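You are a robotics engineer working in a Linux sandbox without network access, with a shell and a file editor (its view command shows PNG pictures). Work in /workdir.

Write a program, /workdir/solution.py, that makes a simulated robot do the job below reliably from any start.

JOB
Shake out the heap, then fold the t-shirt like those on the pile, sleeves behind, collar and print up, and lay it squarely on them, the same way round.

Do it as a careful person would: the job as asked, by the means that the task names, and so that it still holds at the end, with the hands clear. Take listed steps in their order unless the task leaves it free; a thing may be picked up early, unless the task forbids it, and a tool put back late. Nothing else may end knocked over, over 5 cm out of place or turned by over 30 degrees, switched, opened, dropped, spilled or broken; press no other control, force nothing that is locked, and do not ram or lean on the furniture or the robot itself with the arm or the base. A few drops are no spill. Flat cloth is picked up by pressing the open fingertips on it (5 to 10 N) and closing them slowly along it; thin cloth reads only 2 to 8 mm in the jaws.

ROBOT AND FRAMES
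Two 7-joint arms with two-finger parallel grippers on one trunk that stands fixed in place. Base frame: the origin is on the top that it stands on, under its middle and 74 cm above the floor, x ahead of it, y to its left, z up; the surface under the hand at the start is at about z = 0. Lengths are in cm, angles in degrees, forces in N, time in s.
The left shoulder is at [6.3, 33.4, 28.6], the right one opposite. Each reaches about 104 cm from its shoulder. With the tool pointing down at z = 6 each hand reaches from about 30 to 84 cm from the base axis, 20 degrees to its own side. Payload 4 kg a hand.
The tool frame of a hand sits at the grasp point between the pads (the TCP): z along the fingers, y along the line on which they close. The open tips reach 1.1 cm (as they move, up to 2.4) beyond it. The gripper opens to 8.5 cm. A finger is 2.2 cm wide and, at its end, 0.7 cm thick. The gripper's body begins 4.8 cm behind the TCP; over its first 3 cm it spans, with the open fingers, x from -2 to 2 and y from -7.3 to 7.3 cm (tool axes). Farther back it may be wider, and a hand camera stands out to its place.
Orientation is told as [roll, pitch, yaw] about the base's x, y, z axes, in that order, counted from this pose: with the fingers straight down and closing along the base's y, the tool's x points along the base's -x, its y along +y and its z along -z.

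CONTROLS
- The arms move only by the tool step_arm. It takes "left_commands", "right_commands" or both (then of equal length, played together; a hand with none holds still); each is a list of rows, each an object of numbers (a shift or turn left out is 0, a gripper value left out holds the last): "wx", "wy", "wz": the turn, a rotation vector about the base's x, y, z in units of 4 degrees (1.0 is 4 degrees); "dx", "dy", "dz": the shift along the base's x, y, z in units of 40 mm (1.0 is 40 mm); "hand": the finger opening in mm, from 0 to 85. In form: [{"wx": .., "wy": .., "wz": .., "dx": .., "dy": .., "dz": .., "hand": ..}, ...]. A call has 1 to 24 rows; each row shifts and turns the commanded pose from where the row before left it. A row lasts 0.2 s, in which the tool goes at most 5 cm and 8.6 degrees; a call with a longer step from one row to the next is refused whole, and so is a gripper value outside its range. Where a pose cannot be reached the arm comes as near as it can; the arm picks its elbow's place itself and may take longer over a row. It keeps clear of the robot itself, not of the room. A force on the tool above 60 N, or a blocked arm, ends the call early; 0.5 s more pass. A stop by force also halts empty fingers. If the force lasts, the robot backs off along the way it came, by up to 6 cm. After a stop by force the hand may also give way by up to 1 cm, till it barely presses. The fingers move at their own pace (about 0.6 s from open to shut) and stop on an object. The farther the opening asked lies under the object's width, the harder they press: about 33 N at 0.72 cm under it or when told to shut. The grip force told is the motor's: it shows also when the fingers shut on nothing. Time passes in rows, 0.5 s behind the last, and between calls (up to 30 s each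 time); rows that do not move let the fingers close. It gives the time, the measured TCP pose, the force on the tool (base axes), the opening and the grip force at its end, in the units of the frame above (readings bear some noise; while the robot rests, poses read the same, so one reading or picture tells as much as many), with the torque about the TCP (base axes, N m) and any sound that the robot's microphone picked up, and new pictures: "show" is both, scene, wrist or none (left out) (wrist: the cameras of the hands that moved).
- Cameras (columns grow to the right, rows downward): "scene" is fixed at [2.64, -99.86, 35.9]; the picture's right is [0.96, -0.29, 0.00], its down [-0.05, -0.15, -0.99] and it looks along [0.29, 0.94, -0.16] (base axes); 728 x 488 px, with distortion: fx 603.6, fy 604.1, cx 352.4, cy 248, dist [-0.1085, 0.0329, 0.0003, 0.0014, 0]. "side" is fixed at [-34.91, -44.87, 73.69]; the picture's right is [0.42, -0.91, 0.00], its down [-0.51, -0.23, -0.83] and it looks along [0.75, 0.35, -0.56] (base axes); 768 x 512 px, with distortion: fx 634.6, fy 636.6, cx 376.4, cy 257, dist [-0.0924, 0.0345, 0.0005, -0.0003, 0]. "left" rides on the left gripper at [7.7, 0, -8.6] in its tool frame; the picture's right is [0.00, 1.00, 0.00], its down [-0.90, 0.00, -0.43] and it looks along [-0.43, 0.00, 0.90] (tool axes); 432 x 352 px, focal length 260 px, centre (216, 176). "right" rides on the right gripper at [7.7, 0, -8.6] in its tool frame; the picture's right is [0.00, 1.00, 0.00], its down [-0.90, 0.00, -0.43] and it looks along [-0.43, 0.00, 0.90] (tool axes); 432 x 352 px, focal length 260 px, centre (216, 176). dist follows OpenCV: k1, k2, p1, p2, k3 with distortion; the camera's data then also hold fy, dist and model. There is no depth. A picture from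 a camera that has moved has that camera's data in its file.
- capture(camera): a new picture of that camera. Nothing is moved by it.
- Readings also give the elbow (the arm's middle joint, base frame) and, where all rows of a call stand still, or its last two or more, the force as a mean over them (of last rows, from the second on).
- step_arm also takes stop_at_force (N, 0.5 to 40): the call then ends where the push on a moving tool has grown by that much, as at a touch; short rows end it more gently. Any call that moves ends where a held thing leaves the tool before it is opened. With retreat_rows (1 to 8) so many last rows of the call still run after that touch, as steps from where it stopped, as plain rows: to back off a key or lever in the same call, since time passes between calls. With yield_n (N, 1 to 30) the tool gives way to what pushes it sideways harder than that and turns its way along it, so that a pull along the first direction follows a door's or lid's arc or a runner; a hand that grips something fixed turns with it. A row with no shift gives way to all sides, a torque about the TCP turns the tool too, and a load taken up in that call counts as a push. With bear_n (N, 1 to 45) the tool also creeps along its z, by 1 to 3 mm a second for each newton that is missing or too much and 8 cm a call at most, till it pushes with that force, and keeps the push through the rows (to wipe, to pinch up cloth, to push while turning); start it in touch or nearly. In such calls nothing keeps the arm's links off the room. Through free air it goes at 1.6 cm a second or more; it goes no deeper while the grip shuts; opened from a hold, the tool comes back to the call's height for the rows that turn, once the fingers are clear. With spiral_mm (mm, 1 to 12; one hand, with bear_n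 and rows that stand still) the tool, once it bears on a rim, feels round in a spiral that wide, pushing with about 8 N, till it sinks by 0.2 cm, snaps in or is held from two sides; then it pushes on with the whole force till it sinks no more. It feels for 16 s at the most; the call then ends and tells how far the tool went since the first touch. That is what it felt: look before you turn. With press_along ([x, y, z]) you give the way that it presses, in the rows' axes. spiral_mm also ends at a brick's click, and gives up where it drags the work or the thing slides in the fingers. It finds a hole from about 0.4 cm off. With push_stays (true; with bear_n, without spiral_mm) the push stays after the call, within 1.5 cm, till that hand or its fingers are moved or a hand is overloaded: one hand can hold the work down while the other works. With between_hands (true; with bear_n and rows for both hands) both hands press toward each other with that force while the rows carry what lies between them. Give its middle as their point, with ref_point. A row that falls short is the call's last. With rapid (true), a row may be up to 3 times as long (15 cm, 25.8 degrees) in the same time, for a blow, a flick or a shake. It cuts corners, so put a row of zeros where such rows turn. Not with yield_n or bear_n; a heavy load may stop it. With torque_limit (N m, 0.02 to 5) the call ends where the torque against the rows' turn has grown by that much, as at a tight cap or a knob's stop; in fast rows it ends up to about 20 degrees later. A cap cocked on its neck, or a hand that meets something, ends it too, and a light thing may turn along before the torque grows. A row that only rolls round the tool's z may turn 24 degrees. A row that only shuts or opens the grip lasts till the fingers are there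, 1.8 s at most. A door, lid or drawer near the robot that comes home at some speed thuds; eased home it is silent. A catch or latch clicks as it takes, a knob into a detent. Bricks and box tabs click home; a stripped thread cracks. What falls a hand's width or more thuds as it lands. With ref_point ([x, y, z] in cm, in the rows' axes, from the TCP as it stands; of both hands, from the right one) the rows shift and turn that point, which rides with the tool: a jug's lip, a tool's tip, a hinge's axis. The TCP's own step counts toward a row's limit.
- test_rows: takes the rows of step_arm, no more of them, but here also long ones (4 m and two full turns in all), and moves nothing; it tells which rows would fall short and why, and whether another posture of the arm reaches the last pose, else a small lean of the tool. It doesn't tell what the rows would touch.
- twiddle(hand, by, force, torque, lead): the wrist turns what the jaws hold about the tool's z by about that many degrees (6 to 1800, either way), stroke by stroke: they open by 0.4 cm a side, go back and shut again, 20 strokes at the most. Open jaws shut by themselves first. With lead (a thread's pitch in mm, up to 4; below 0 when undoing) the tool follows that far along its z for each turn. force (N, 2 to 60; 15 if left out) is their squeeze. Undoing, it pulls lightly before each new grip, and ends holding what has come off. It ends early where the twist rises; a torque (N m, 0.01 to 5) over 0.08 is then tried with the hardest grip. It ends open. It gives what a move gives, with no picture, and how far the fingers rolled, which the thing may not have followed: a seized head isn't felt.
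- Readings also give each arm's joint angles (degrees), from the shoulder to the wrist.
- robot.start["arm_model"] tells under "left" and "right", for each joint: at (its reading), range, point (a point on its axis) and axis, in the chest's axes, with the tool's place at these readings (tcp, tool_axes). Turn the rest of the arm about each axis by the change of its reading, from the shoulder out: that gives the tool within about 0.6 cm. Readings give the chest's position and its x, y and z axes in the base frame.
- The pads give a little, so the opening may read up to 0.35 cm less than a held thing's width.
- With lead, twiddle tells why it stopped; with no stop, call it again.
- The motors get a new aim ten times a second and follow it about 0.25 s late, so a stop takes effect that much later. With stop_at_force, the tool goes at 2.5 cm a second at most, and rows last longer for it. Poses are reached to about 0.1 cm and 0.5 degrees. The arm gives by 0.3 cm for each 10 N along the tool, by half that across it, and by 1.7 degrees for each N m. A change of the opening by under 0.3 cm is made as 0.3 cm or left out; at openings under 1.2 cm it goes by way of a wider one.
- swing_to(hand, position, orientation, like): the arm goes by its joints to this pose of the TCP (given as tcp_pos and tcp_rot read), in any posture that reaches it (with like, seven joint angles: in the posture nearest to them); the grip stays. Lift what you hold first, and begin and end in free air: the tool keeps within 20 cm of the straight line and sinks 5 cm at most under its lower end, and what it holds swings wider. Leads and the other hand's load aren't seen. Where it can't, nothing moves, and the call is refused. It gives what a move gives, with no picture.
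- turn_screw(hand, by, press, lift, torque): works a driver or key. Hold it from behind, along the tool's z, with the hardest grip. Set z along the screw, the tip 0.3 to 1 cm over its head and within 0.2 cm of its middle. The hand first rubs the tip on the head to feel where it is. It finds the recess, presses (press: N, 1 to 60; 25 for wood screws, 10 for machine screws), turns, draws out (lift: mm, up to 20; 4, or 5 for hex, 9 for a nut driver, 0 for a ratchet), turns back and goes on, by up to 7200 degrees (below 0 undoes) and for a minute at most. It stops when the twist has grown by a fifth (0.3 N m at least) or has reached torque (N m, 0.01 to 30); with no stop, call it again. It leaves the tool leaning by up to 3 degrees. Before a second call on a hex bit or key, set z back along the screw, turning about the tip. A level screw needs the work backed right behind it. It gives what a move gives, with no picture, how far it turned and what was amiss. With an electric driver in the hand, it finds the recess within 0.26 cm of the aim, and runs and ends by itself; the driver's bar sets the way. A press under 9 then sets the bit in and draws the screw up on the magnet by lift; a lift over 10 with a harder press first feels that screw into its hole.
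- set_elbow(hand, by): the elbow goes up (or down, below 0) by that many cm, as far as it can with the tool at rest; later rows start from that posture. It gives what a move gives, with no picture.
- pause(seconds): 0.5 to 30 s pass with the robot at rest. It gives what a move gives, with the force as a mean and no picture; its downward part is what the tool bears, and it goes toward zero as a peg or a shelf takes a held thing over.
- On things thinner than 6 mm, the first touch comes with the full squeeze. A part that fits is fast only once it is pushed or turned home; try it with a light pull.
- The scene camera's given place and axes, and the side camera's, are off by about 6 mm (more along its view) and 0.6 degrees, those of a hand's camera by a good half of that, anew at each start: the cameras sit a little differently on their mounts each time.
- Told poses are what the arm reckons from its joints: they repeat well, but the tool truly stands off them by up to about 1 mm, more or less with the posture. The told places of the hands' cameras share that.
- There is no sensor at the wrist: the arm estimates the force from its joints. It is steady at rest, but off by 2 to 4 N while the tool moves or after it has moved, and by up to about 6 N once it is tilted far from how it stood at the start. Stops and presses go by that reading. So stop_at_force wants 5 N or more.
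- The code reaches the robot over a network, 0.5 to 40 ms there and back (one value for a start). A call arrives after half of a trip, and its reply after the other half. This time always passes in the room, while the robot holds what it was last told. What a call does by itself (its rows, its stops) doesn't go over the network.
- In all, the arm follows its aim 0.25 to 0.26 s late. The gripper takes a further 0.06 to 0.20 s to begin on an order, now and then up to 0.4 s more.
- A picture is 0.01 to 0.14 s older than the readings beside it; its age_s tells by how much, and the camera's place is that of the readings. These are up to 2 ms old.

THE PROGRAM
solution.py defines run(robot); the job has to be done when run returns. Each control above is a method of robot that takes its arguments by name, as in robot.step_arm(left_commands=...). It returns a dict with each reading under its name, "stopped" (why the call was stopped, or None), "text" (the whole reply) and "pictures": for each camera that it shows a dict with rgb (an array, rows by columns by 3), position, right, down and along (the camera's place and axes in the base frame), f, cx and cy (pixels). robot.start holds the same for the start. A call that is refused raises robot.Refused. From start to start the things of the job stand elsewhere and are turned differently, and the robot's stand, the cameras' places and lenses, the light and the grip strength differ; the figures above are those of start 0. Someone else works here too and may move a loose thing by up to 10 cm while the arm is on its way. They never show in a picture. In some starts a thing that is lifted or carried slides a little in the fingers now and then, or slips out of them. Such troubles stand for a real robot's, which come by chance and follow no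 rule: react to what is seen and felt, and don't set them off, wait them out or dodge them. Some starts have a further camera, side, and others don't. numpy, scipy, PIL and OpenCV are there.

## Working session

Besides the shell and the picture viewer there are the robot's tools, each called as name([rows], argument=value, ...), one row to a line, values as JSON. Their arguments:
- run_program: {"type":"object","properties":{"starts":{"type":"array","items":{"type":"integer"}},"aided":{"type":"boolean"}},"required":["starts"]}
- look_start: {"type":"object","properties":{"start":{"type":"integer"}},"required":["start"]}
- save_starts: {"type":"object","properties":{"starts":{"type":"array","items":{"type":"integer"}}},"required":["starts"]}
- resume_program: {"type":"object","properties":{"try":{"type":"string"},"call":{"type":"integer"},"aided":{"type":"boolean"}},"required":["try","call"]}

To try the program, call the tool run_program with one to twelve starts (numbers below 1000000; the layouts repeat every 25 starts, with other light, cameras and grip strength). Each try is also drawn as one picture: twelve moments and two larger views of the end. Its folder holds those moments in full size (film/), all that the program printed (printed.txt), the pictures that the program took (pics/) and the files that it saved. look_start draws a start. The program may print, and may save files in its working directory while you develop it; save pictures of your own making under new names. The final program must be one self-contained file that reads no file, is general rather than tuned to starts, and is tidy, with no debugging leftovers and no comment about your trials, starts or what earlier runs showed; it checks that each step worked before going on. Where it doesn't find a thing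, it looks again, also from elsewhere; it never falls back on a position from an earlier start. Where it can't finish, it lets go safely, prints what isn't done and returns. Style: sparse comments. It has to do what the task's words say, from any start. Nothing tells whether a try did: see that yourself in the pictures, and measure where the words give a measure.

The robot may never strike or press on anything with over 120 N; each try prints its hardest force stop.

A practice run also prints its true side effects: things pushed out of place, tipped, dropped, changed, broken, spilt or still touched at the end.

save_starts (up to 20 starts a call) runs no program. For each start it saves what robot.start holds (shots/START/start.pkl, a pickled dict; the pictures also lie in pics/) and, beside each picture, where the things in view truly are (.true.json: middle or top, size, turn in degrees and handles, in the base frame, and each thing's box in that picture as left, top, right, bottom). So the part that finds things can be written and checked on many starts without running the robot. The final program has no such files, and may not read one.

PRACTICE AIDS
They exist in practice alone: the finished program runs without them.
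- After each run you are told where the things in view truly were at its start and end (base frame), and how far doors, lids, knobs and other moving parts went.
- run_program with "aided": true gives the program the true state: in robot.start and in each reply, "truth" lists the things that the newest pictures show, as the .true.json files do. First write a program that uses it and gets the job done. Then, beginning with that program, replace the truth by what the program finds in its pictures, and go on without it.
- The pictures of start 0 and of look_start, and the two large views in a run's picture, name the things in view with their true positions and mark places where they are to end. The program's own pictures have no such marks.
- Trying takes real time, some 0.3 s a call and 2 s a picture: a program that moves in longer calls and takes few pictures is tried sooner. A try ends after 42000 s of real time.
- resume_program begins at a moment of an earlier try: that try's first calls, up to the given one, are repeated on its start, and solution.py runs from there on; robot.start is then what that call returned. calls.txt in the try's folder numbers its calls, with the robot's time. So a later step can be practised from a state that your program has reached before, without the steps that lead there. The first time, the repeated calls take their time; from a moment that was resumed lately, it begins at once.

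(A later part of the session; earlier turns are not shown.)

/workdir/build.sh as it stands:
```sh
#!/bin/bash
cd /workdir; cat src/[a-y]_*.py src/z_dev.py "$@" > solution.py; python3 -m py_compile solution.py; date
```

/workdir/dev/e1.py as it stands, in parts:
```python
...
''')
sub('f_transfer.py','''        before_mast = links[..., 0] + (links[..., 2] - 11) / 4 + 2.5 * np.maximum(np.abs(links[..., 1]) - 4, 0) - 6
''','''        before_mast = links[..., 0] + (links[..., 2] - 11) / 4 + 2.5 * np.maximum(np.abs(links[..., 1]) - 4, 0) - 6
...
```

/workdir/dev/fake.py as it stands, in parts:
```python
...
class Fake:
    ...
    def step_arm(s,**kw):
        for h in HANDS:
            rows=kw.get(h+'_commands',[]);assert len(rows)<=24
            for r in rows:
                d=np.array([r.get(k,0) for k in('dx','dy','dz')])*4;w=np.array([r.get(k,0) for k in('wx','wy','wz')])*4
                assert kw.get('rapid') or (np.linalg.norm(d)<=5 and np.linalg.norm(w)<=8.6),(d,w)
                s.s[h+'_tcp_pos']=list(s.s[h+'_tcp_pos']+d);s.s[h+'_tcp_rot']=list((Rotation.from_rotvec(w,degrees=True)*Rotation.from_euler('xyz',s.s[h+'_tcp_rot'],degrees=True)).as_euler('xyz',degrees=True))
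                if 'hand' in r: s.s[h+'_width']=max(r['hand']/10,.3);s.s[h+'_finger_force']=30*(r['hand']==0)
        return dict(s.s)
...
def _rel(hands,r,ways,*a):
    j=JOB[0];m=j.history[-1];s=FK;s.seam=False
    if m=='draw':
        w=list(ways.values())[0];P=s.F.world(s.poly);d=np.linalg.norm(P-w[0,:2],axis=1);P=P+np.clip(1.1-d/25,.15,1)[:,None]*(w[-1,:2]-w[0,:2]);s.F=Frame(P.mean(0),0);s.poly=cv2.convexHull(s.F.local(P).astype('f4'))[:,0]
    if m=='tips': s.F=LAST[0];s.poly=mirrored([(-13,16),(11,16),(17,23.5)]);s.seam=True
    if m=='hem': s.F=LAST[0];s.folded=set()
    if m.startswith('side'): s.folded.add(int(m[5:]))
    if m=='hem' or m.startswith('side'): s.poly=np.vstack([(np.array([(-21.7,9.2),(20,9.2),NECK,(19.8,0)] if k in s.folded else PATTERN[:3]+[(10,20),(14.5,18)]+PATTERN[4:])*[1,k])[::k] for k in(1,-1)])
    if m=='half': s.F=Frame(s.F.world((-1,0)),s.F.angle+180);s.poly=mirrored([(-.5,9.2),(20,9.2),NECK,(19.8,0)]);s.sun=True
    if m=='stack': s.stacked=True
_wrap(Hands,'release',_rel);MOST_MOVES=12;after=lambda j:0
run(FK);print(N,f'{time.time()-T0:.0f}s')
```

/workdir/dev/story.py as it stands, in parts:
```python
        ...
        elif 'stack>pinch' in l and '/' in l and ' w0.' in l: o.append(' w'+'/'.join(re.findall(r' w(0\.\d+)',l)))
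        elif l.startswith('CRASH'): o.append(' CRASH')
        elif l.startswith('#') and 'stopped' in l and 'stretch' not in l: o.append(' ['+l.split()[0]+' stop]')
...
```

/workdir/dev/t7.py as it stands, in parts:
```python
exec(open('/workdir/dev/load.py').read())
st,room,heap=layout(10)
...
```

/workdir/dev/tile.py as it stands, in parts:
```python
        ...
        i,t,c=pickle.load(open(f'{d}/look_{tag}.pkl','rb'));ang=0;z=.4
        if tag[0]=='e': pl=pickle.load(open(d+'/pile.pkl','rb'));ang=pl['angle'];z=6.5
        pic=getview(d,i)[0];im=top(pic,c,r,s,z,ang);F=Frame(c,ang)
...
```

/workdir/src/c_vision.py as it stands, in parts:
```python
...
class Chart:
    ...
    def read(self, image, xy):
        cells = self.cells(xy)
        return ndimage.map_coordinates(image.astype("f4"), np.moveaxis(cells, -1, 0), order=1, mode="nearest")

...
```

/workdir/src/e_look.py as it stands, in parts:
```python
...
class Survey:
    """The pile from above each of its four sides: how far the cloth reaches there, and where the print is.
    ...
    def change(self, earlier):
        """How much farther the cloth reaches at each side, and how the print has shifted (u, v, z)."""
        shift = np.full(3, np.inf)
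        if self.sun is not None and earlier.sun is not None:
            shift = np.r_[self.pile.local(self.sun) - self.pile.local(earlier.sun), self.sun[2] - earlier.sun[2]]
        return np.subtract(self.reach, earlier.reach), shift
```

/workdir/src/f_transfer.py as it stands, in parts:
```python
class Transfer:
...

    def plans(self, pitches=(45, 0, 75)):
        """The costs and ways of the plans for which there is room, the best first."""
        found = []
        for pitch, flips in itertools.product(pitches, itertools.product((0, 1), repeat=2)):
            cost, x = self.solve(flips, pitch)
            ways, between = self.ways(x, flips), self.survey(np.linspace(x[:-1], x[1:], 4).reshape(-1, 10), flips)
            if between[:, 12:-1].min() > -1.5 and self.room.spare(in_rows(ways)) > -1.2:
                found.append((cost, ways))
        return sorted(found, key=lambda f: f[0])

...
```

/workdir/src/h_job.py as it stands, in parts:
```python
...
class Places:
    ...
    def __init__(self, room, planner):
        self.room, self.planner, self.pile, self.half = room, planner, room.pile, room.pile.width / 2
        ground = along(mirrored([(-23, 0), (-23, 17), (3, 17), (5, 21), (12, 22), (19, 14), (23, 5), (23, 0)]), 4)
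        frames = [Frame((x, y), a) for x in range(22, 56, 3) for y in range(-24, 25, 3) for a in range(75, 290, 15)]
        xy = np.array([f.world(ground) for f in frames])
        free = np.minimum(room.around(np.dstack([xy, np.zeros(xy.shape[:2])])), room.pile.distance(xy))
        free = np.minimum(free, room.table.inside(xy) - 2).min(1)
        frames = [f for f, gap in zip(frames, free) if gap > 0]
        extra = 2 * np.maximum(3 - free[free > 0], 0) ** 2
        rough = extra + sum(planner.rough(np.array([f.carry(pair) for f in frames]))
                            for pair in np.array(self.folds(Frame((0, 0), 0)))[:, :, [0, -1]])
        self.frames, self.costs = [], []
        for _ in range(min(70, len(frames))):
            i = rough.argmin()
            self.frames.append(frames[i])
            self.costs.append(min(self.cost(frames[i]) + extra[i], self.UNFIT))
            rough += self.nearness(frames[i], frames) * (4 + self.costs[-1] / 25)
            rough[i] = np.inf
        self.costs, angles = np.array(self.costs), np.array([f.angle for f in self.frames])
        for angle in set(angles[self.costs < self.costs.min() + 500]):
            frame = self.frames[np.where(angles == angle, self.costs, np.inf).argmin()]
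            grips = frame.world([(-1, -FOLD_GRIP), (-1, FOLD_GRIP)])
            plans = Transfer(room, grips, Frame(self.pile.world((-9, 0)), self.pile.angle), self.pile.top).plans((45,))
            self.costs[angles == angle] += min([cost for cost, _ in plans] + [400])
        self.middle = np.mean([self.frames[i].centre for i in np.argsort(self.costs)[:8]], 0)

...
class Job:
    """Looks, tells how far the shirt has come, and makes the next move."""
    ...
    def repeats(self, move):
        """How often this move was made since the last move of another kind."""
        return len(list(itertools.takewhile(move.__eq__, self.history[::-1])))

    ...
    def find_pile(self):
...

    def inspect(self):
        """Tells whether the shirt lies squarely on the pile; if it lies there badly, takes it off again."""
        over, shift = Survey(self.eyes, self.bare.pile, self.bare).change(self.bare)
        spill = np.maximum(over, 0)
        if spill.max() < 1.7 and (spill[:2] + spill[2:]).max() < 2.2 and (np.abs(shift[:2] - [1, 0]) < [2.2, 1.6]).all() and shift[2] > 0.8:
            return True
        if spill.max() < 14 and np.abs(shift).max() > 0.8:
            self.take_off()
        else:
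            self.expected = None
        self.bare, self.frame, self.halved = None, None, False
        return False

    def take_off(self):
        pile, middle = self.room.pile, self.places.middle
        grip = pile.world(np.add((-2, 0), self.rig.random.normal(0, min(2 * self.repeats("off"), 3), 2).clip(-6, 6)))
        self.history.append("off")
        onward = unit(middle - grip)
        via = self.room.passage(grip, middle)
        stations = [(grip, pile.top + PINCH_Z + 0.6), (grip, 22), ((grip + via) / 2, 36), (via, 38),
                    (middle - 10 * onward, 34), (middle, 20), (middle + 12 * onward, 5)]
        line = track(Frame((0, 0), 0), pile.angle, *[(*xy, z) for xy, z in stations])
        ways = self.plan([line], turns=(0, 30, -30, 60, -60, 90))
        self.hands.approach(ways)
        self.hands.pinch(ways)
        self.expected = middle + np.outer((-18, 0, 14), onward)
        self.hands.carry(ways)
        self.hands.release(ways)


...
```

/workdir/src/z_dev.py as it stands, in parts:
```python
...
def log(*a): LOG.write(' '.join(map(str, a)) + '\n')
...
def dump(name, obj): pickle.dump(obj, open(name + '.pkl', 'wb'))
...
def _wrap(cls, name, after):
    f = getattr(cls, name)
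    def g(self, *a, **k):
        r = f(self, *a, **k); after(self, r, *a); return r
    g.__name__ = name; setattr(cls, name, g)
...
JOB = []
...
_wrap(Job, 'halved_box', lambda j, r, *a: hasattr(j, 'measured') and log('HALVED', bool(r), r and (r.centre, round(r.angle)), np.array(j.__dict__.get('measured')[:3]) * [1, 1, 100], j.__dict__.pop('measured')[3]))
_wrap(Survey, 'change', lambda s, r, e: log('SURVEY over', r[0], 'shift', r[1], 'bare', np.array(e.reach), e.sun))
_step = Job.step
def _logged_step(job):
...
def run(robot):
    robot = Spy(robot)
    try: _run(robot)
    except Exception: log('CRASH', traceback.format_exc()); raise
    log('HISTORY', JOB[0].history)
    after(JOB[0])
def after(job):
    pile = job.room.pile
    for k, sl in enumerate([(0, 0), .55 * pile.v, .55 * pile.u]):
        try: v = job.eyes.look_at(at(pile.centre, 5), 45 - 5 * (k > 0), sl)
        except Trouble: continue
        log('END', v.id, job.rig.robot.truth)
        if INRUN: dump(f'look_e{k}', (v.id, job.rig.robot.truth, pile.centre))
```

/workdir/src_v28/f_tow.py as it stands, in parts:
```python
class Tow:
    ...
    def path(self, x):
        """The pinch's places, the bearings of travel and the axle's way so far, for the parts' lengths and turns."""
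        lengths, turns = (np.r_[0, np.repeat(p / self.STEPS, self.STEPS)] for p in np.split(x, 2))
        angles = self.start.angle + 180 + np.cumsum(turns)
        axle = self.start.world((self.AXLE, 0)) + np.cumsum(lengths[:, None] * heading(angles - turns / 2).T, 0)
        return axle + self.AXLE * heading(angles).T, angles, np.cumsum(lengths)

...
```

```bash
cd /workdir; python3 - <<'EOF'
import sys;sys.path.insert(0,'/workdir/dev');from ed import *
sub('f_transfer.py','def plans(self, pitches=(45, 0, 75)):','def plans(self, pitches=(0, 30, 45, 60, 75, 90)):')
sub('h_job.py','.plans((45,))','.plans((45, 75))')
cut('h_job.py','    def inspect(self)','    def take_off','''    def inspect(self):
        """Tells whether the shirt lies squarely on the pile; if it lies there badly, takes it off again."""
        spill, shift = Survey(self.eyes, self.bare.pile, self.bare).change(self.bare)
        if self.is_neat(spill, shift):
            return True
        self.expected = None
        if spill.max() < 14 and np.abs(shift).max() > 0.8 and self.repeats("off") < 3:
            self.take_off()
        self.bare, self.frame, self.halved = None, None, False
        self.find_pile()
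        return False

    def is_neat(self, spill, shift):
        most = 1.8 + 0.2 * min(self.history.count("off"), 2)
        return (spill.max() < most and (spill[:2] + spill[2:]).max() < most + 0.4
                and abs(shift[0] - 1) < most + 0.4 and abs(shift[1]) < most and shift[2] > 0.8)

''')
sub('e_look.py','return np.subtract(self.reach, earlier.reach), shift','return np.maximum(np.subtract(self.reach, earlier.reach), 0), shift')
sub('z_dev.py',"log('SURVEY over', r[0],","log('SURVEY over', np.subtract(s.reach, e.reach),")
sub('z_dev.py',"def after(job):\n    pile = job.room.pile\n","ENDS = []\ndef after(job):\n    pile = job.room.pile; c = 'efghijkl'[len(ENDS)]; ENDS.append(1)\n")
sub('z_dev.py',"dump(f'look_e{k}',","dump(f'look_{c}{k}',")
sub('z_dev.py',"    after(JOB[0])\n","")
sub('z_dev.py',"_step = Job.step","_wrap(Job, 'is_neat', lambda j, r, *a: (log('NEAT', r), after(j)))\n_step = Job.step")
for f in ('tile','snaps','snapb'):
    s=open(f'/workdir/dev/{f}.py').read().replace("tag[0]=='e'","tag[0].isalpha()");open(f'/workdir/dev/{f}.py','w').write(s)
sub('/workdir/dev/story.py',"        elif l.startswith('CRASH')","        elif l.startswith('NEAT'): o.append(' '+l.strip())\n        elif l.startswith('CRASH')")
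EOF
cat > dev/v3.py <<'EOF'
MOST_MOVES=22
_neat = Job.is_neat
Job.is_neat = lambda j, *a: _neat(j, *a) and 'off' in j.history
_wrap(Rig, 'can_follow', lambda r, ok, w: log('CAN', ok))
EOF
sed -i "s/    if m=='stack': s.stacked=True/    if m=='stack': s.stacked=True\n    if m=='off': s.stacked=False;s.sun=0;s.F=Frame(j.places.middle,20);s.poly=[(0,12.3),(6,7),(9.5,0),(8,-9),(0,-12.3),(-6,-6),(-8,2),(-5,9)]/; s/max(r\['hand'\]\/10,.3)/max(r['hand']\/10,.6)/; s/MOST_MOVES=12;after/MOST_MOVES=22;after/" dev/fake.py
./build.sh dev/r0.py dev/v3.py; (python3 dev/fake.py 10 2>&1 | tail -4 | cut -c1-260) & python3 dev/fake.py 12 2>&1 | tail -4 | cut -c1-260; wait
```

```text
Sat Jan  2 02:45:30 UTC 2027
SURVEY over [-0.  -0.2  0.1 -0.1] shift [ 0. -0.  3.] bare [10.2  9.  11.1  9. ] [ 24. -45.   4.]
NEAT True
HISTORY ['tips', 'hem', 'side 1', 'side -1', 'half', 'stack', 'off', 'tips', 'hem', 'side 1', 'side -1', 'half', 'stack']
10 176s
SURVEY over [-0.1 -0.   0.1 -0.2] shift [ 0.  -0.   3.1] bare [10.1  8.9 11.1  8.9] [-19.7 -10.4   4. ]
NEAT True
HISTORY ['draw', 'tips', 'hem', 'side 1', 'side -1', 'half', 'stack', 'off', 'tips', 'hem', 'side 1', 'side -1', 'half', 'stack']
12 224s
```

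```bash
cd /workdir; tail -5 solution.py; ls runs | tail -2
```

```text
        cv2.putText(im, f'{RUNNO} {tag}', (2, 13), 0, .45, (0, 0, 255), 1); cv2.imwrite(f'snap_{len(SN):02d}.png', im); SN.append(1)
MOST_MOVES=22
_neat = Job.is_neat
Job.is_neat = lambda j, *a: _neat(j, *a) and 'off' in j.history
_wrap(Rig, 'can_follow', lambda r, ok, w: log('CAN', ok))
039_start622
040_start601
```

run_program(starts=[625,626,627,628,632,633,635,636,638,643,644,649], aided=true)

```text
start 625: the program ran to its end; ended at 1024 s after 503 calls; force stops 0; side effects: none; picture: runs/041_start625/film.png
truly, at the start (base frame, cm): rumpled teal t-shirt middle [24.1, -11.3, 3.2], its own corners (two of the hem, then the upper outer ends) [[16.2, -11.8, 0.1], [23.4, -10.9, 0.1], [29.1, -21.1, 0.1], [18.5, -3.6, 0.1]], the middle of its top edge [32.5, -13.5, 0.5], 21% lying open; folded teal t-shirt middle [15.7, -56.9, 3.6], turned -79.0 degrees; folded teal t-shirt middle [15.7, -56.0, 1.5], turned -82.0 degrees; shirt board middle [15.4, -56.6, 0.3], turned -80.0 degrees
truly, at the end (base frame, cm): rumpled teal t-shirt middle [15.2, -56.7, 6.1], its own corners (two of the hem, then the upper outer ends) [[22.1, -53.4, 6.1], [22.2, -58.5, 6.3], [20.3, -62.2, 6.1], [17.9, -53.4, 6.4]], the middle of its top edge [26.2, -52.8, 4.7], 26% lying open; folded teal t-shirt middle [15.7, -57.5, 3.6], turned -79.0 degrees; folded teal t-shirt middle [15.7, -56.6, 1.5], turned -81.0 degrees; shirt board middle [15.4, -57.3, 0.3], turned -80.0 degrees

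start 626: the program ran to its end; ended at 1141 s after 615 calls; force stops 0; side effects: none; picture: runs/041_start626/film.png
truly, at the start (base frame, cm): rumpled teal t-shirt middle [1.0, -16.6, 3.2], its own corners (two of the hem, then the upper outer ends) [[-3.3, -23.3, 0.1], [0.3, -17.0, 0.1], [11.9, -18.4, 0.1], [-8.5, -16.5, 0.1]], the middle of its top edge [7.8, -11.1, 0.5], 20% lying open; folded teal t-shirt middle [28.1, -40.4, 3.6], turned -51.0 degrees; folded teal t-shirt middle [28.1, -40.7, 1.5], turned -53.0 degrees; shirt board middle [27.7, -40.3, 0.3], turned -52.0 degrees; box of coloured card middle [58.4, -94.4, 2.9], turned -135.0 degrees
truly, at the end (base frame, cm): rumpled teal t-shirt middle [45.1, -11.8, 1.7], its own corners (two of the hem, then the upper outer ends) [[51.4, -16.7, 1.3], [48.8, -18.7, 1.8], [38.4, -14.2, 2.1], [46.6, -10.5, 1.6]], the middle of its top edge [51.4, -21.3, 0.2], 25% lying open; folded teal t-shirt middle [28.1, -40.4, 3.6], turned -51.0 degrees; folded teal t-shirt middle [28.1, -40.7, 1.5], turned -53.0 degrees; shirt board middle [27.7, -40.3, 0.3], turned -52.0 degrees
Not done: the shirt is not folded and on the pile (no free way for the arms).

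start 627: the program ran to its end; ended at 1097 s after 512 calls; force stops 0; side effects: none; picture: runs/041_start627/film.png
truly, at the start (base frame, cm): rumpled teal t-shirt middle [13.8, 12.1, 3.2], its own corners (two of the hem, then the upper outer ends) [[9.0, 18.5, 0.1], [13.7, 12.9, 0.1], [8.3, 2.6, 0.1], [17.2, 21.0, 0.1]], the middle of its top edge [16.6, 3.9, 0.5], 21% lying open
truly, at the end (base frame, cm): rumpled teal t-shirt middle [34.1, 20.9, 0.8], its own corners (two of the hem, then the upper outer ends) [[9.2, 25.2, 2.0], [30.5, 10.3, 1.1], [56.8, 35.2, 0.9], [27.6, 1.1, 1.2]], the middle of its top edge [49.2, 14.8, 0.2], 59% lying open
Not done: the shirt is not folded and on the pile (the left hand holds too little cloth).

start 628: the program ran to its end; ended at 941 s after 488 calls; force stops 0; side effects: none; picture: runs/041_start628/film.png
truly, at the start (base frame, cm): rumpled teal t-shirt middle [16.1, 8.4, 3.2], its own corners (two of the hem, then the upper outer ends) [[10.7, 14.2, 0.1], [16.0, 9.1, 0.1], [11.6, -1.7, 0.1], [18.6, 17.5, 0.1]], the middle of its top edge [19.7, 0.4, 0.5], 20% lying open
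truly, at the end (base frame, cm): rumpled teal t-shirt middle [44.5, 1.1, 1.6], its own corners (two of the hem, then the upper outer ends) [[26.4, -15.0, 1.8], [32.3, -2.2, 0.2], [51.2, 15.5, 0.7], [44.4, 9.9, 3.3]], the middle of its top edge [51.6, 6.0, 2.9], 38% lying open
Not done: the shirt is not folded and on the pile (None).

start 632: the program ran to its end; ended at 933 s after 473 calls; force stops 0; side effects: none; picture: runs/041_start632/film.png
truly, at the start (base frame, cm): rumpled teal t-shirt middle [17.3, -19.1, 3.2], its own corners (two of the hem, then the upper outer ends) [[10.1, -22.4, 0.1], [16.6, -19.0, 0.1], [25.5, -26.5, 0.1], [9.4, -13.9, 0.1]], the middle of its top edge [26.0, -18.2, 0.5], 21% lying open; folded teal t-shirt middle [36.3, -40.8, 3.6], turned -67.0 degrees; folded teal t-shirt middle [35.6, -40.4, 1.5], turned -69.0 degrees; shirt board middle [35.9, -40.6, 0.3], turned -68.0 degrees
truly, at the end (base frame, cm): rumpled teal t-shirt middle [31.1, 11.8, 1.5], its own corners (two of the hem, then the upper outer ends) [[13.4, 13.0, 1.2], [28.7, 5.1, 0.3], [57.1, 15.9, 0.7], [10.2, 13.7, 1.6]], the middle of its top edge [34.6, 7.8, 1.9], 36% lying open
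Not done: the shirt is not folded and on the pile (the right hand fell short).

start 633: the program ran to its end; ended at 999 s after 549 calls; force stops 0; side effects: none; picture: runs/041_start633/film.png
truly, at the start (base frame, cm): rumpled teal t-shirt middle [17.0, 12.9, 3.2], its own corners (two of the hem, then the upper outer ends) [[11.0, 18.1, 0.1], [16.7, 13.6, 0.1], [13.7, 2.4, 0.1], [18.4, 22.3, 0.1]], the middle of its top edge [21.4, 5.4, 0.5], 20% lying open
truly, at the end (base frame, cm): rumpled teal t-shirt middle [37.4, 24.5, 0.5], its own corners (two of the hem, then the upper outer ends) [[11.0, 18.4, 0.7], [29.9, 2.0, 0.2], [58.3, 18.5, 0.1], [42.5, 22.5, 1.4]], the middle of its top edge [48.9, 41.6, 0.2], 69% lying open
Not done: the shirt is not folded and on the pile (the right hand fell short).

start 635: the program ran to its end; ended at 862 s after 454 calls; force stops 0; side effects: none; picture: runs/041_start635/film.png
truly, at the start (base frame, cm): rumpled teal t-shirt middle [2.1, -14.9, 3.2], its own corners (two of the hem, then the upper outer ends) [[-4.2, -19.7, 0.1], [1.4, -15.0, 0.1], [11.8, -20.3, 0.1], [-6.7, -11.6, 0.1]], the middle of its top edge [10.4, -12.1, 0.5], 21% lying open; folded teal t-shirt middle [26.5, -41.4, 3.6], turned -37.0 degrees; folded teal t-shirt middle [26.0, -40.9, 1.5], turned -40.0 degrees; shirt board middle [26.1, -41.5, 0.3], turned -39.0 degrees
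truly, at the end (base frame, cm): rumpled teal t-shirt middle [26.4, -42.7, 6.2], its own corners (two of the hem, then the upper outer ends) [[28.6, -37.8, 6.9], [31.3, -37.4, 6.5], [33.7, -45.7, 6.3], [27.0, -36.1, 6.3]], the middle of its top edge [32.7, -34.7, 4.8], 25% lying open; folded teal t-shirt middle [26.3, -42.7, 3.6], turned -37.0 degrees; folded teal t-shirt middle [25.7, -42.1, 1.5], turned -39.0 degrees; shirt board middle [25.8, -42.7, 0.3], turned -38.0 degrees

start 636: the program ran to its end; ended at 740 s after 361 calls; force stops 0; side effects: none; picture: runs/041_start636/film.png
truly, at the start (base frame, cm): rumpled teal t-shirt middle [26.0, -4.4, 3.2], its own corners (two of the hem, then the upper outer ends) [[18.2, -2.8, 0.1], [25.5, -3.9, 0.1], [28.3, -15.2, 0.1], [22.6, 4.5, 0.1]], the middle of its top edge [33.6, -8.7, 0.5], 21% lying open; folded teal t-shirt middle [14.2, -54.8, 3.6], turned -73.0 degrees; shirt board middle [13.9, -54.6, 0.3], turned -74.0 degrees
truly, at the end (base frame, cm): rumpled teal t-shirt middle [13.3, -55.8, 6.1], its own corners (two of the hem, then the upper outer ends) [[20.3, -53.0, 6.0], [19.3, -55.0, 7.6], [17.5, -58.1, 6.2], [14.2, -51.2, 6.6]], the middle of its top edge [23.3, -51.7, 4.8], 26% lying open; folded teal t-shirt middle [12.8, -55.9, 3.6], turned -72.0 degrees; folded teal t-shirt middle [12.7, -55.2, 1.5], turned -75.0 degrees; shirt board middle [12.5, -55.7, 0.3], turned -73.0 degrees

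start 638: the program ran to its end; ended at 586 s after 314 calls; force stops 0; side effects: none; picture: runs/041_start638/film.png
truly, at the start (base frame, cm): rumpled teal t-shirt middle [13.9, -9.2, 3.2], its own corners (two of the hem, then the upper outer ends) [[9.2, -15.6, 0.1], [13.2, -9.5, 0.1], [24.7, -11.7, 0.1], [4.5, -8.6, 0.1]], the middle of its top edge [21.0, -4.2, 0.5], 21% lying open; folded teal t-shirt middle [37.0, -39.0, 3.6], turned -43.0 degrees; folded teal t-shirt middle [36.6, -38.8, 1.5], turned -46.0 degrees; shirt board middle [36.6, -39.0, 0.3], turned -45.0 degrees
truly, at the end (base frame, cm): rumpled teal t-shirt middle [31.2, 3.4, 0.6], its own corners (two of the hem, then the upper outer ends) [[11.6, 20.0, 0.2], [37.7, 28.0, 0.5], [46.8, 1.3, 0.1], [19.6, -9.1, 0.5]], the middle of its top edge [36.8, -15.4, 0.6], 84% lying open
Not done: the shirt is not folded and on the pile (the cloth has no edge where one is expected).

start 643: the program ran to its end; ended at 1093 s after 544 calls; force stops 0; side effects: none; picture: runs/041_start643/film.png
truly, at the start (base frame, cm): rumpled teal t-shirt middle [22.3, 16.2, 3.2], its own corners (two of the hem, then the upper outer ends) [[15.9, 20.9, 0.1], [22.0, 16.9, 0.1], [19.8, 5.5, 0.1], [23.0, 25.7, 0.1]], the middle of its top edge [27.3, 9.1, 0.5], 21% lying open
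truly, at the end (base frame, cm): rumpled teal t-shirt middle [39.6, 28.4, 1.3], its own corners (two of the hem, then the upper outer ends) [[38.1, 16.5, 0.2], [17.1, 23.8, 0.2], [42.7, 13.6, 0.6], [44.0, 32.1, 0.8]], the middle of its top edge [48.8, 26.7, 0.5], 40% lying open
Not done: the shirt is not folded and on the pile (the left hand holds too little cloth).

start 644: the program ran to its end; ended at 929 s after 479 calls; force stops 0; side effects: none; picture: runs/041_start644/film.png
truly, at the start (base frame, cm): rumpled teal t-shirt middle [14.0, 6.4, 3.2], its own corners (two of the hem, then the upper outer ends) [[8.0, 11.6, 0.1], [13.8, 7.1, 0.1], [10.6, -4.1, 0.1], [15.5, 15.7, 0.1]], the middle of its top edge [18.4, -1.1, 0.5], 21% lying open
truly, at the end (base frame, cm): rumpled teal t-shirt middle [31.5, 7.8, 0.7], its own corners (two of the hem, then the upper outer ends) [[16.4, 23.9, 1.1], [36.2, 31.1, 0.2], [44.2, 4.6, 0.7], [19.5, -8.0, 0.6]], the middle of its top edge [41.0, -10.2, 0.8], 75% lying open
Not done: the shirt is not folded and on the pile (None).

start 649: the program ran to its end; ended at 1119 s after 565 calls; force stops 0; side effects: none; picture: runs/041_start649/film.png
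truly, at the start (base frame, cm): rumpled teal t-shirt middle [13.0, 17.8, 3.2], its own corners (two of the hem, then the upper outer ends) [[9.5, 24.9, 0.1], [13.0, 18.5, 0.1], [5.8, 9.4, 0.1], [17.9, 25.8, 0.1]], the middle of its top edge [14.2, 9.1, 0.5], 21% lying open
truly, at the end (base frame, cm): rumpled teal t-shirt middle [37.8, 7.4, 0.7], its own corners (two of the hem, then the upper outer ends) [[20.2, -10.5, 0.5], [43.9, -16.5, 0.2], [57.8, 10.3, 1.0], [21.3, 23.2, 0.7]], the middle of its top edge [40.8, 26.0, 0.2], 82% lying open; folded teal t-shirt middle [-19.8, -10.7, 3.6], turned -150.0 degrees; folded teal t-shirt middle [-19.8, -10.4, 1.5], turned -153.0 degrees; shirt board middle [-19.3, -11.8, 0.3], turned -147.0 degrees
Not done: the shirt is not folded and on the pile (the pile was not found).
```

```bash
cd /workdir; python3 dev/story.py 041 2>&1 | sed -E 's/ F-?[0-9]+,-?[0-9]+,[0-9]+//g; s/hand holds too little cloth/thin/g' | cut -c1-1100; python3 dev/tile.py 041 17 8 5 625:e0,f0 626:e0,f0 627:e0,f0 628:e0 632:e0 633:e0 635:e0,f0 636:e0,f0 638:e0 643:e0 644:e0 649:e0
```

```text
625 |0:A301 tips |1:A950/s15 hem |2:A1412 S[] side1 |3:A1047 S[1] side-1 |4:A687 S[-1,1] half |5:A354/s39 stack w0.55/0.62 over [ 0.6 0.2 -0.  0.6] shift [ 1.3 -1.  3.6]  NEAT True off |6:A427/s19 tips |7:A739/s11 hem |8:A1227 hem |9:A1237 hem |10:A1228 tips |11:A845 tips |12:A845 hem |13:A1197 hem |14:A1221 hem |15:A1252 S[] side1 |16:A1016 S[1] side-1 |17:A698 S[-1,1] half |18:A372/s35 stack w0.66/0.47 !right thin |19:A368/s38 stack w0.7/0.7 over [1.1 1.4 0.1 0.3] shift [ 2. -1.7 3.6]  NEAT True
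626 |0:A307 tips |1:A945/s11 hem |2:A1409 S[] side1 |3:A1057 S[1] side-1 |4:A702 S[-1,1] half |5:A363/s39 !no free way for arms |6:A364/s40 !no free way for arms |7:A363/s40 !no free way for arms |8:A364/s40 !no free way for arms |9:A363/s40 !no free way for arms |10:A363/s40 !no free way for arms |11:A363/s40 !no free way for arms |12:A364/s41 !no free way for arms |13:A363/s40 !no free way for arms |14:A364/s40 !no free way for arms |15:A363/s40 !no free way for arms |16:A363/s40 !no free way for arms |17:A364/s40 !no free way for arms |18:A363/s41 !no free way for arms |19:A364/s40 !no free way for arms |20:A364/s40 !no free way for arms |21:A363/s40 !no free way for arms
627 [#15 stop] [#20 stop] |0:A308 draw |1:A404 tips |2:A938 hem |3:A1403 S[] side1 |4:A1077 S[1] side-1 |5:A702 S[-1,1] half |6:A364/s37 stack w0.0/0.72 !left thin |7:A362/s36 stack w0.72/0.68 over [0.9 1. 0.3 0.4] shift [inf inf inf]  NEAT False off |8:A409/s28 tips |9:A687/s42 tips |10:A783/s5 draw |11:A792/s13 tips |12:A624/s9 hem |13:A1341/s38 S[] hem |14:A1219 hem |15:A1272 tips |16:A790 hem |17:A1256/s40 tips |18:A895 tips |19:A792 draw |20:A725 tips
628 |0:A310 draw |1:A377 tips |2:A793 tips |3:A1004 hem |4:A1438 S[] side1 |5:A1070 S[1] side-1 |6:A733 S[-1,1] half |7:A372/s35 stack stack stack w0.65/0.65 over [ 1.3 0.6 -0.3 1.7] shift [ 1.8 -0.2 3.9]  NEAT False off |8:A390/s24 tips |9:A669/s30 tips |10:A1129 hem |11:A1307 hem |12:A1361 S[] side1 |13:A1069 S[1] side-1 |14:A702 S[-1,1] half |15:A375/s36 stack w0.76/0.84 over [ 0.3 0.5 -0.2 2.2] shift [ 0.6 -1.3 3.5]  NEAT False off |16:A365/s20 tips |17:A321 tips |18:A574 tips |19:A533/s4 tips
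632 |0:A297 tips |1:A909/s16 hem |2:A1423 S[] side1 |3:A1089 S[1] side-1 |4:A732 S[-1,1] half |5:A392/s40 stack w0.4/0.6 !left thin |6:A388/s39 stack w0.68/0.8 over [-0.3 -0.1 0.4 1.4] shift [ 0.4 -1.3 3.8]  NEAT True off |7:A396/s20 tips |8:A667/s17 hem |9:A749/s29 tips |10:A772/s28 tips |11:A770/s30 tips |12:A812/s29 hem |13:A1138/s36 hem [#351 stop] !stopped in row 14 (left hand): arm was blocked; commanded po |14:A348 draw |15:A382 tips |16:A736 tips |17:A723 !right hand fell short |18:A716 tips |19:A703 tips |20:A626 tips
633 |0:A300 draw |1:A372 tips |2:A803 tips |3:A991 hem |4:A1393 S[] side1 |5:A1031 S[1] side-1 |6:A718 S[-1,1] half |7:A361/s37 stack w0.68/0.64 !left hand fell short over [ 6.4 1.1 1.4 -0.3] shift [-2.1 1.  0. ]  NEAT False off !right thin over [ 6.6 1.1 1.4 -0.3] shift [-2.1 1.  0.2]  NEAT False off !right thin over [ 6.5 1.1 1.4 -0.2] shift [-2.2 1.  0.1]  NEAT False off !right thin over [ 6.8 1.1 1.5 -0.2] shift [-2.2 1.  0.1]  NEAT False !pile was not found |8:A167/s27 draw |9:A299/s12 tips |10:A683/s34 !right hand fell short |11:A684/s36 tips |12:A855 tips |13:A860/s26 tips |14:A586 tips |15:A1030/s40 tips |16:A989 tips |17:A853 tips
635 |0:A302 tips |1:A956/s18 hem |2:A1390 S[] side1 |3:A1030 S[1] side-1 |4:A709 S[-1,1] half |5:A367/s40 stack w0.72/0.61 over [0.5 1. 0.4 1.6] shift [ 1. -0.2 3.6]  NEAT False off |6:A439/s20 tips |7:A698/s20 tips |8:A710/s12 hem |9:A1287 tips |10:A832 tips |11:A853 tips |12:A846 tips |13:A847 tips |14:A1070 hem |15:A1353 S[] side1 |16:A1036 S[1] side-1 |17:A712 S[-1,1] half |18:A358/s36 stack w0.67/0.67 over [ 0.1 -0.3 0.6 0.2] shift [ 1.4 -0.7 4. ]  NEAT True
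636 |0:A308 tips |1:A936/s13 hem |2:A1373 S[] side1 |3:A1064 S[1] side-1 |4:A711 S[-1,1] half |5:A306/s36 stack w0.6/0.53 !left hand fell short over [ 0.8 -0.5 0.7 0.9] shift [ 2.2 -1.5 3.6]  NEAT True off |6:A438/s24 tips |7:A675/s29 hem |8:A1359 hem |9:A1338 S[] side1 |10:A1028 S[1] side-1 |11:A719 S[-1,1] half |12:A337/s35 stack w0.64/0.53 over [ 0.4 0.4 0.9 -0.1] shift [ 1.1 -0.  4.1]  NEAT True
638 |0:A298 tips |1:A930/s13 hem |2:A1400 S[] side1 |3:A1074 S[1] side-1 |4:A695 S[-1,1] half !right thin |5:A655 S[-1,1] half |6:A377/s41 stack w0.73/0.73 over [ 0.2 -0.  0.8 1.3] shift [ 1. -0.5 3.8]  NEAT True off |7:A386/s19 tips |8:A720/s19 hem |9:A1215 hem |10:A1264 hem |11:A1286 S[] !cloth has no edge where one is expected |12:A1287 S[] !cloth has no edge where one is expected |13:A1274 S[] !cloth has no edge where one is expected |14:A1287 S[] !cloth has no edge where one is expected |15:A1275 S[] !cloth has no edge where one is expected |16:A1286 S[] !cloth has no edge where one is expected |17:A1285 S[] !cloth has no edge where one is expected |18:A1288 S[] !cloth has no edge where one is expected |19:A1275 S[] !cloth has no edge where one is expected |20:A1289 S[] !cloth has no edge where one is expected
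643 |0:A304 tips |1:A950/s18 hem |2:A1437 S[] side1 |3:A1105 S[1] side-1 |4:A748 S[-1,1] half !left thin |5:A710 S[-1,1] half |6:A403/s37 stack w0.44/0.8 !left thin |7:A390/s38 stack w0.76/0.84 over [0.6 0.4 0.6 0.5] shift [1.6 0.2 3.5]  NEAT True off |8:A435/s22 tips |9:A414/s10 tips |10:A382 tips |11:A795/s36 tips |12:A1092 hem |13:A1275 hem |14:A1248 hem |15:A1271 S[] side1 |16:A1020 S[1] side-1 |17:A740 S[-1,1] half |18:A402/s34 stack w0.72/0.68 over [0.5 1.2 0.6 2.8] shift [ 0.8 -1.7 3.1]  NEAT False off |19:A410/s19 tips
644 |0:A296 draw |1:A439/s8 tips |2:A866/s18 hem |3:A1361 S[] side1 |4:A1059 S[1] side-1 |5:A715 S[-1,1] half |6:A369/s39 stack stack stack stack stack w0.72/0.72 over [1. 1.8 0.1 0.2] shift [1.8 0.7 3.5]  NEAT False off |7:A369/s14 tips |8:A612 hem |9:A648/s4 tips |10:A728/s29 tips |11:A736/s29 tips |12:A738/s28 tips |13:A585/s5 tips |14:A1009 tips |15:A811 hem |16:A1176/s39 hem [#403 stop] |17:A654 tips |18:A998 hem |19:A1082/s36 hem |20:A1082 hem
649 |0:A307 tips |1:A946/s16 hem |2:A1458 S[] side1 |3:A1118 S[1] side-1 |4:A740 S[-1,1] half |5:A356/s37 tips |6:A661/s16 tips |7:A936/s30 tips |8:A1044 hem |9:A1453 S[] side1 |10:A1108 S[1] side-1 |11:A713 S[-1,1] half !left thin |12:A678 S[-1,1] half |13:A385/s40 stack w0.67/0.55 !left hand fell short over [ 7.2 0.8 1.3 -0. ] shift [-1.5 0.7 -0. ]  NEAT False off !right thin over [ 7.4 0.8 1.3 -0. ] shift [-1.5 0.8 0. ]  NEAT False off !right thin over [ 7.4 0.8 1.3 -0. ] shift [-1.5 0.8 -0.1]  NEAT False off !right thin over [ 7.4 0.8 1.3 -0. ] shift [-1.5 0.8 -0. ]  NEAT False !pile was not found |14:A160/s22 draw |15:A308/s41 tips |16:A535/s33 tips |17:A819/s17 hem
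```

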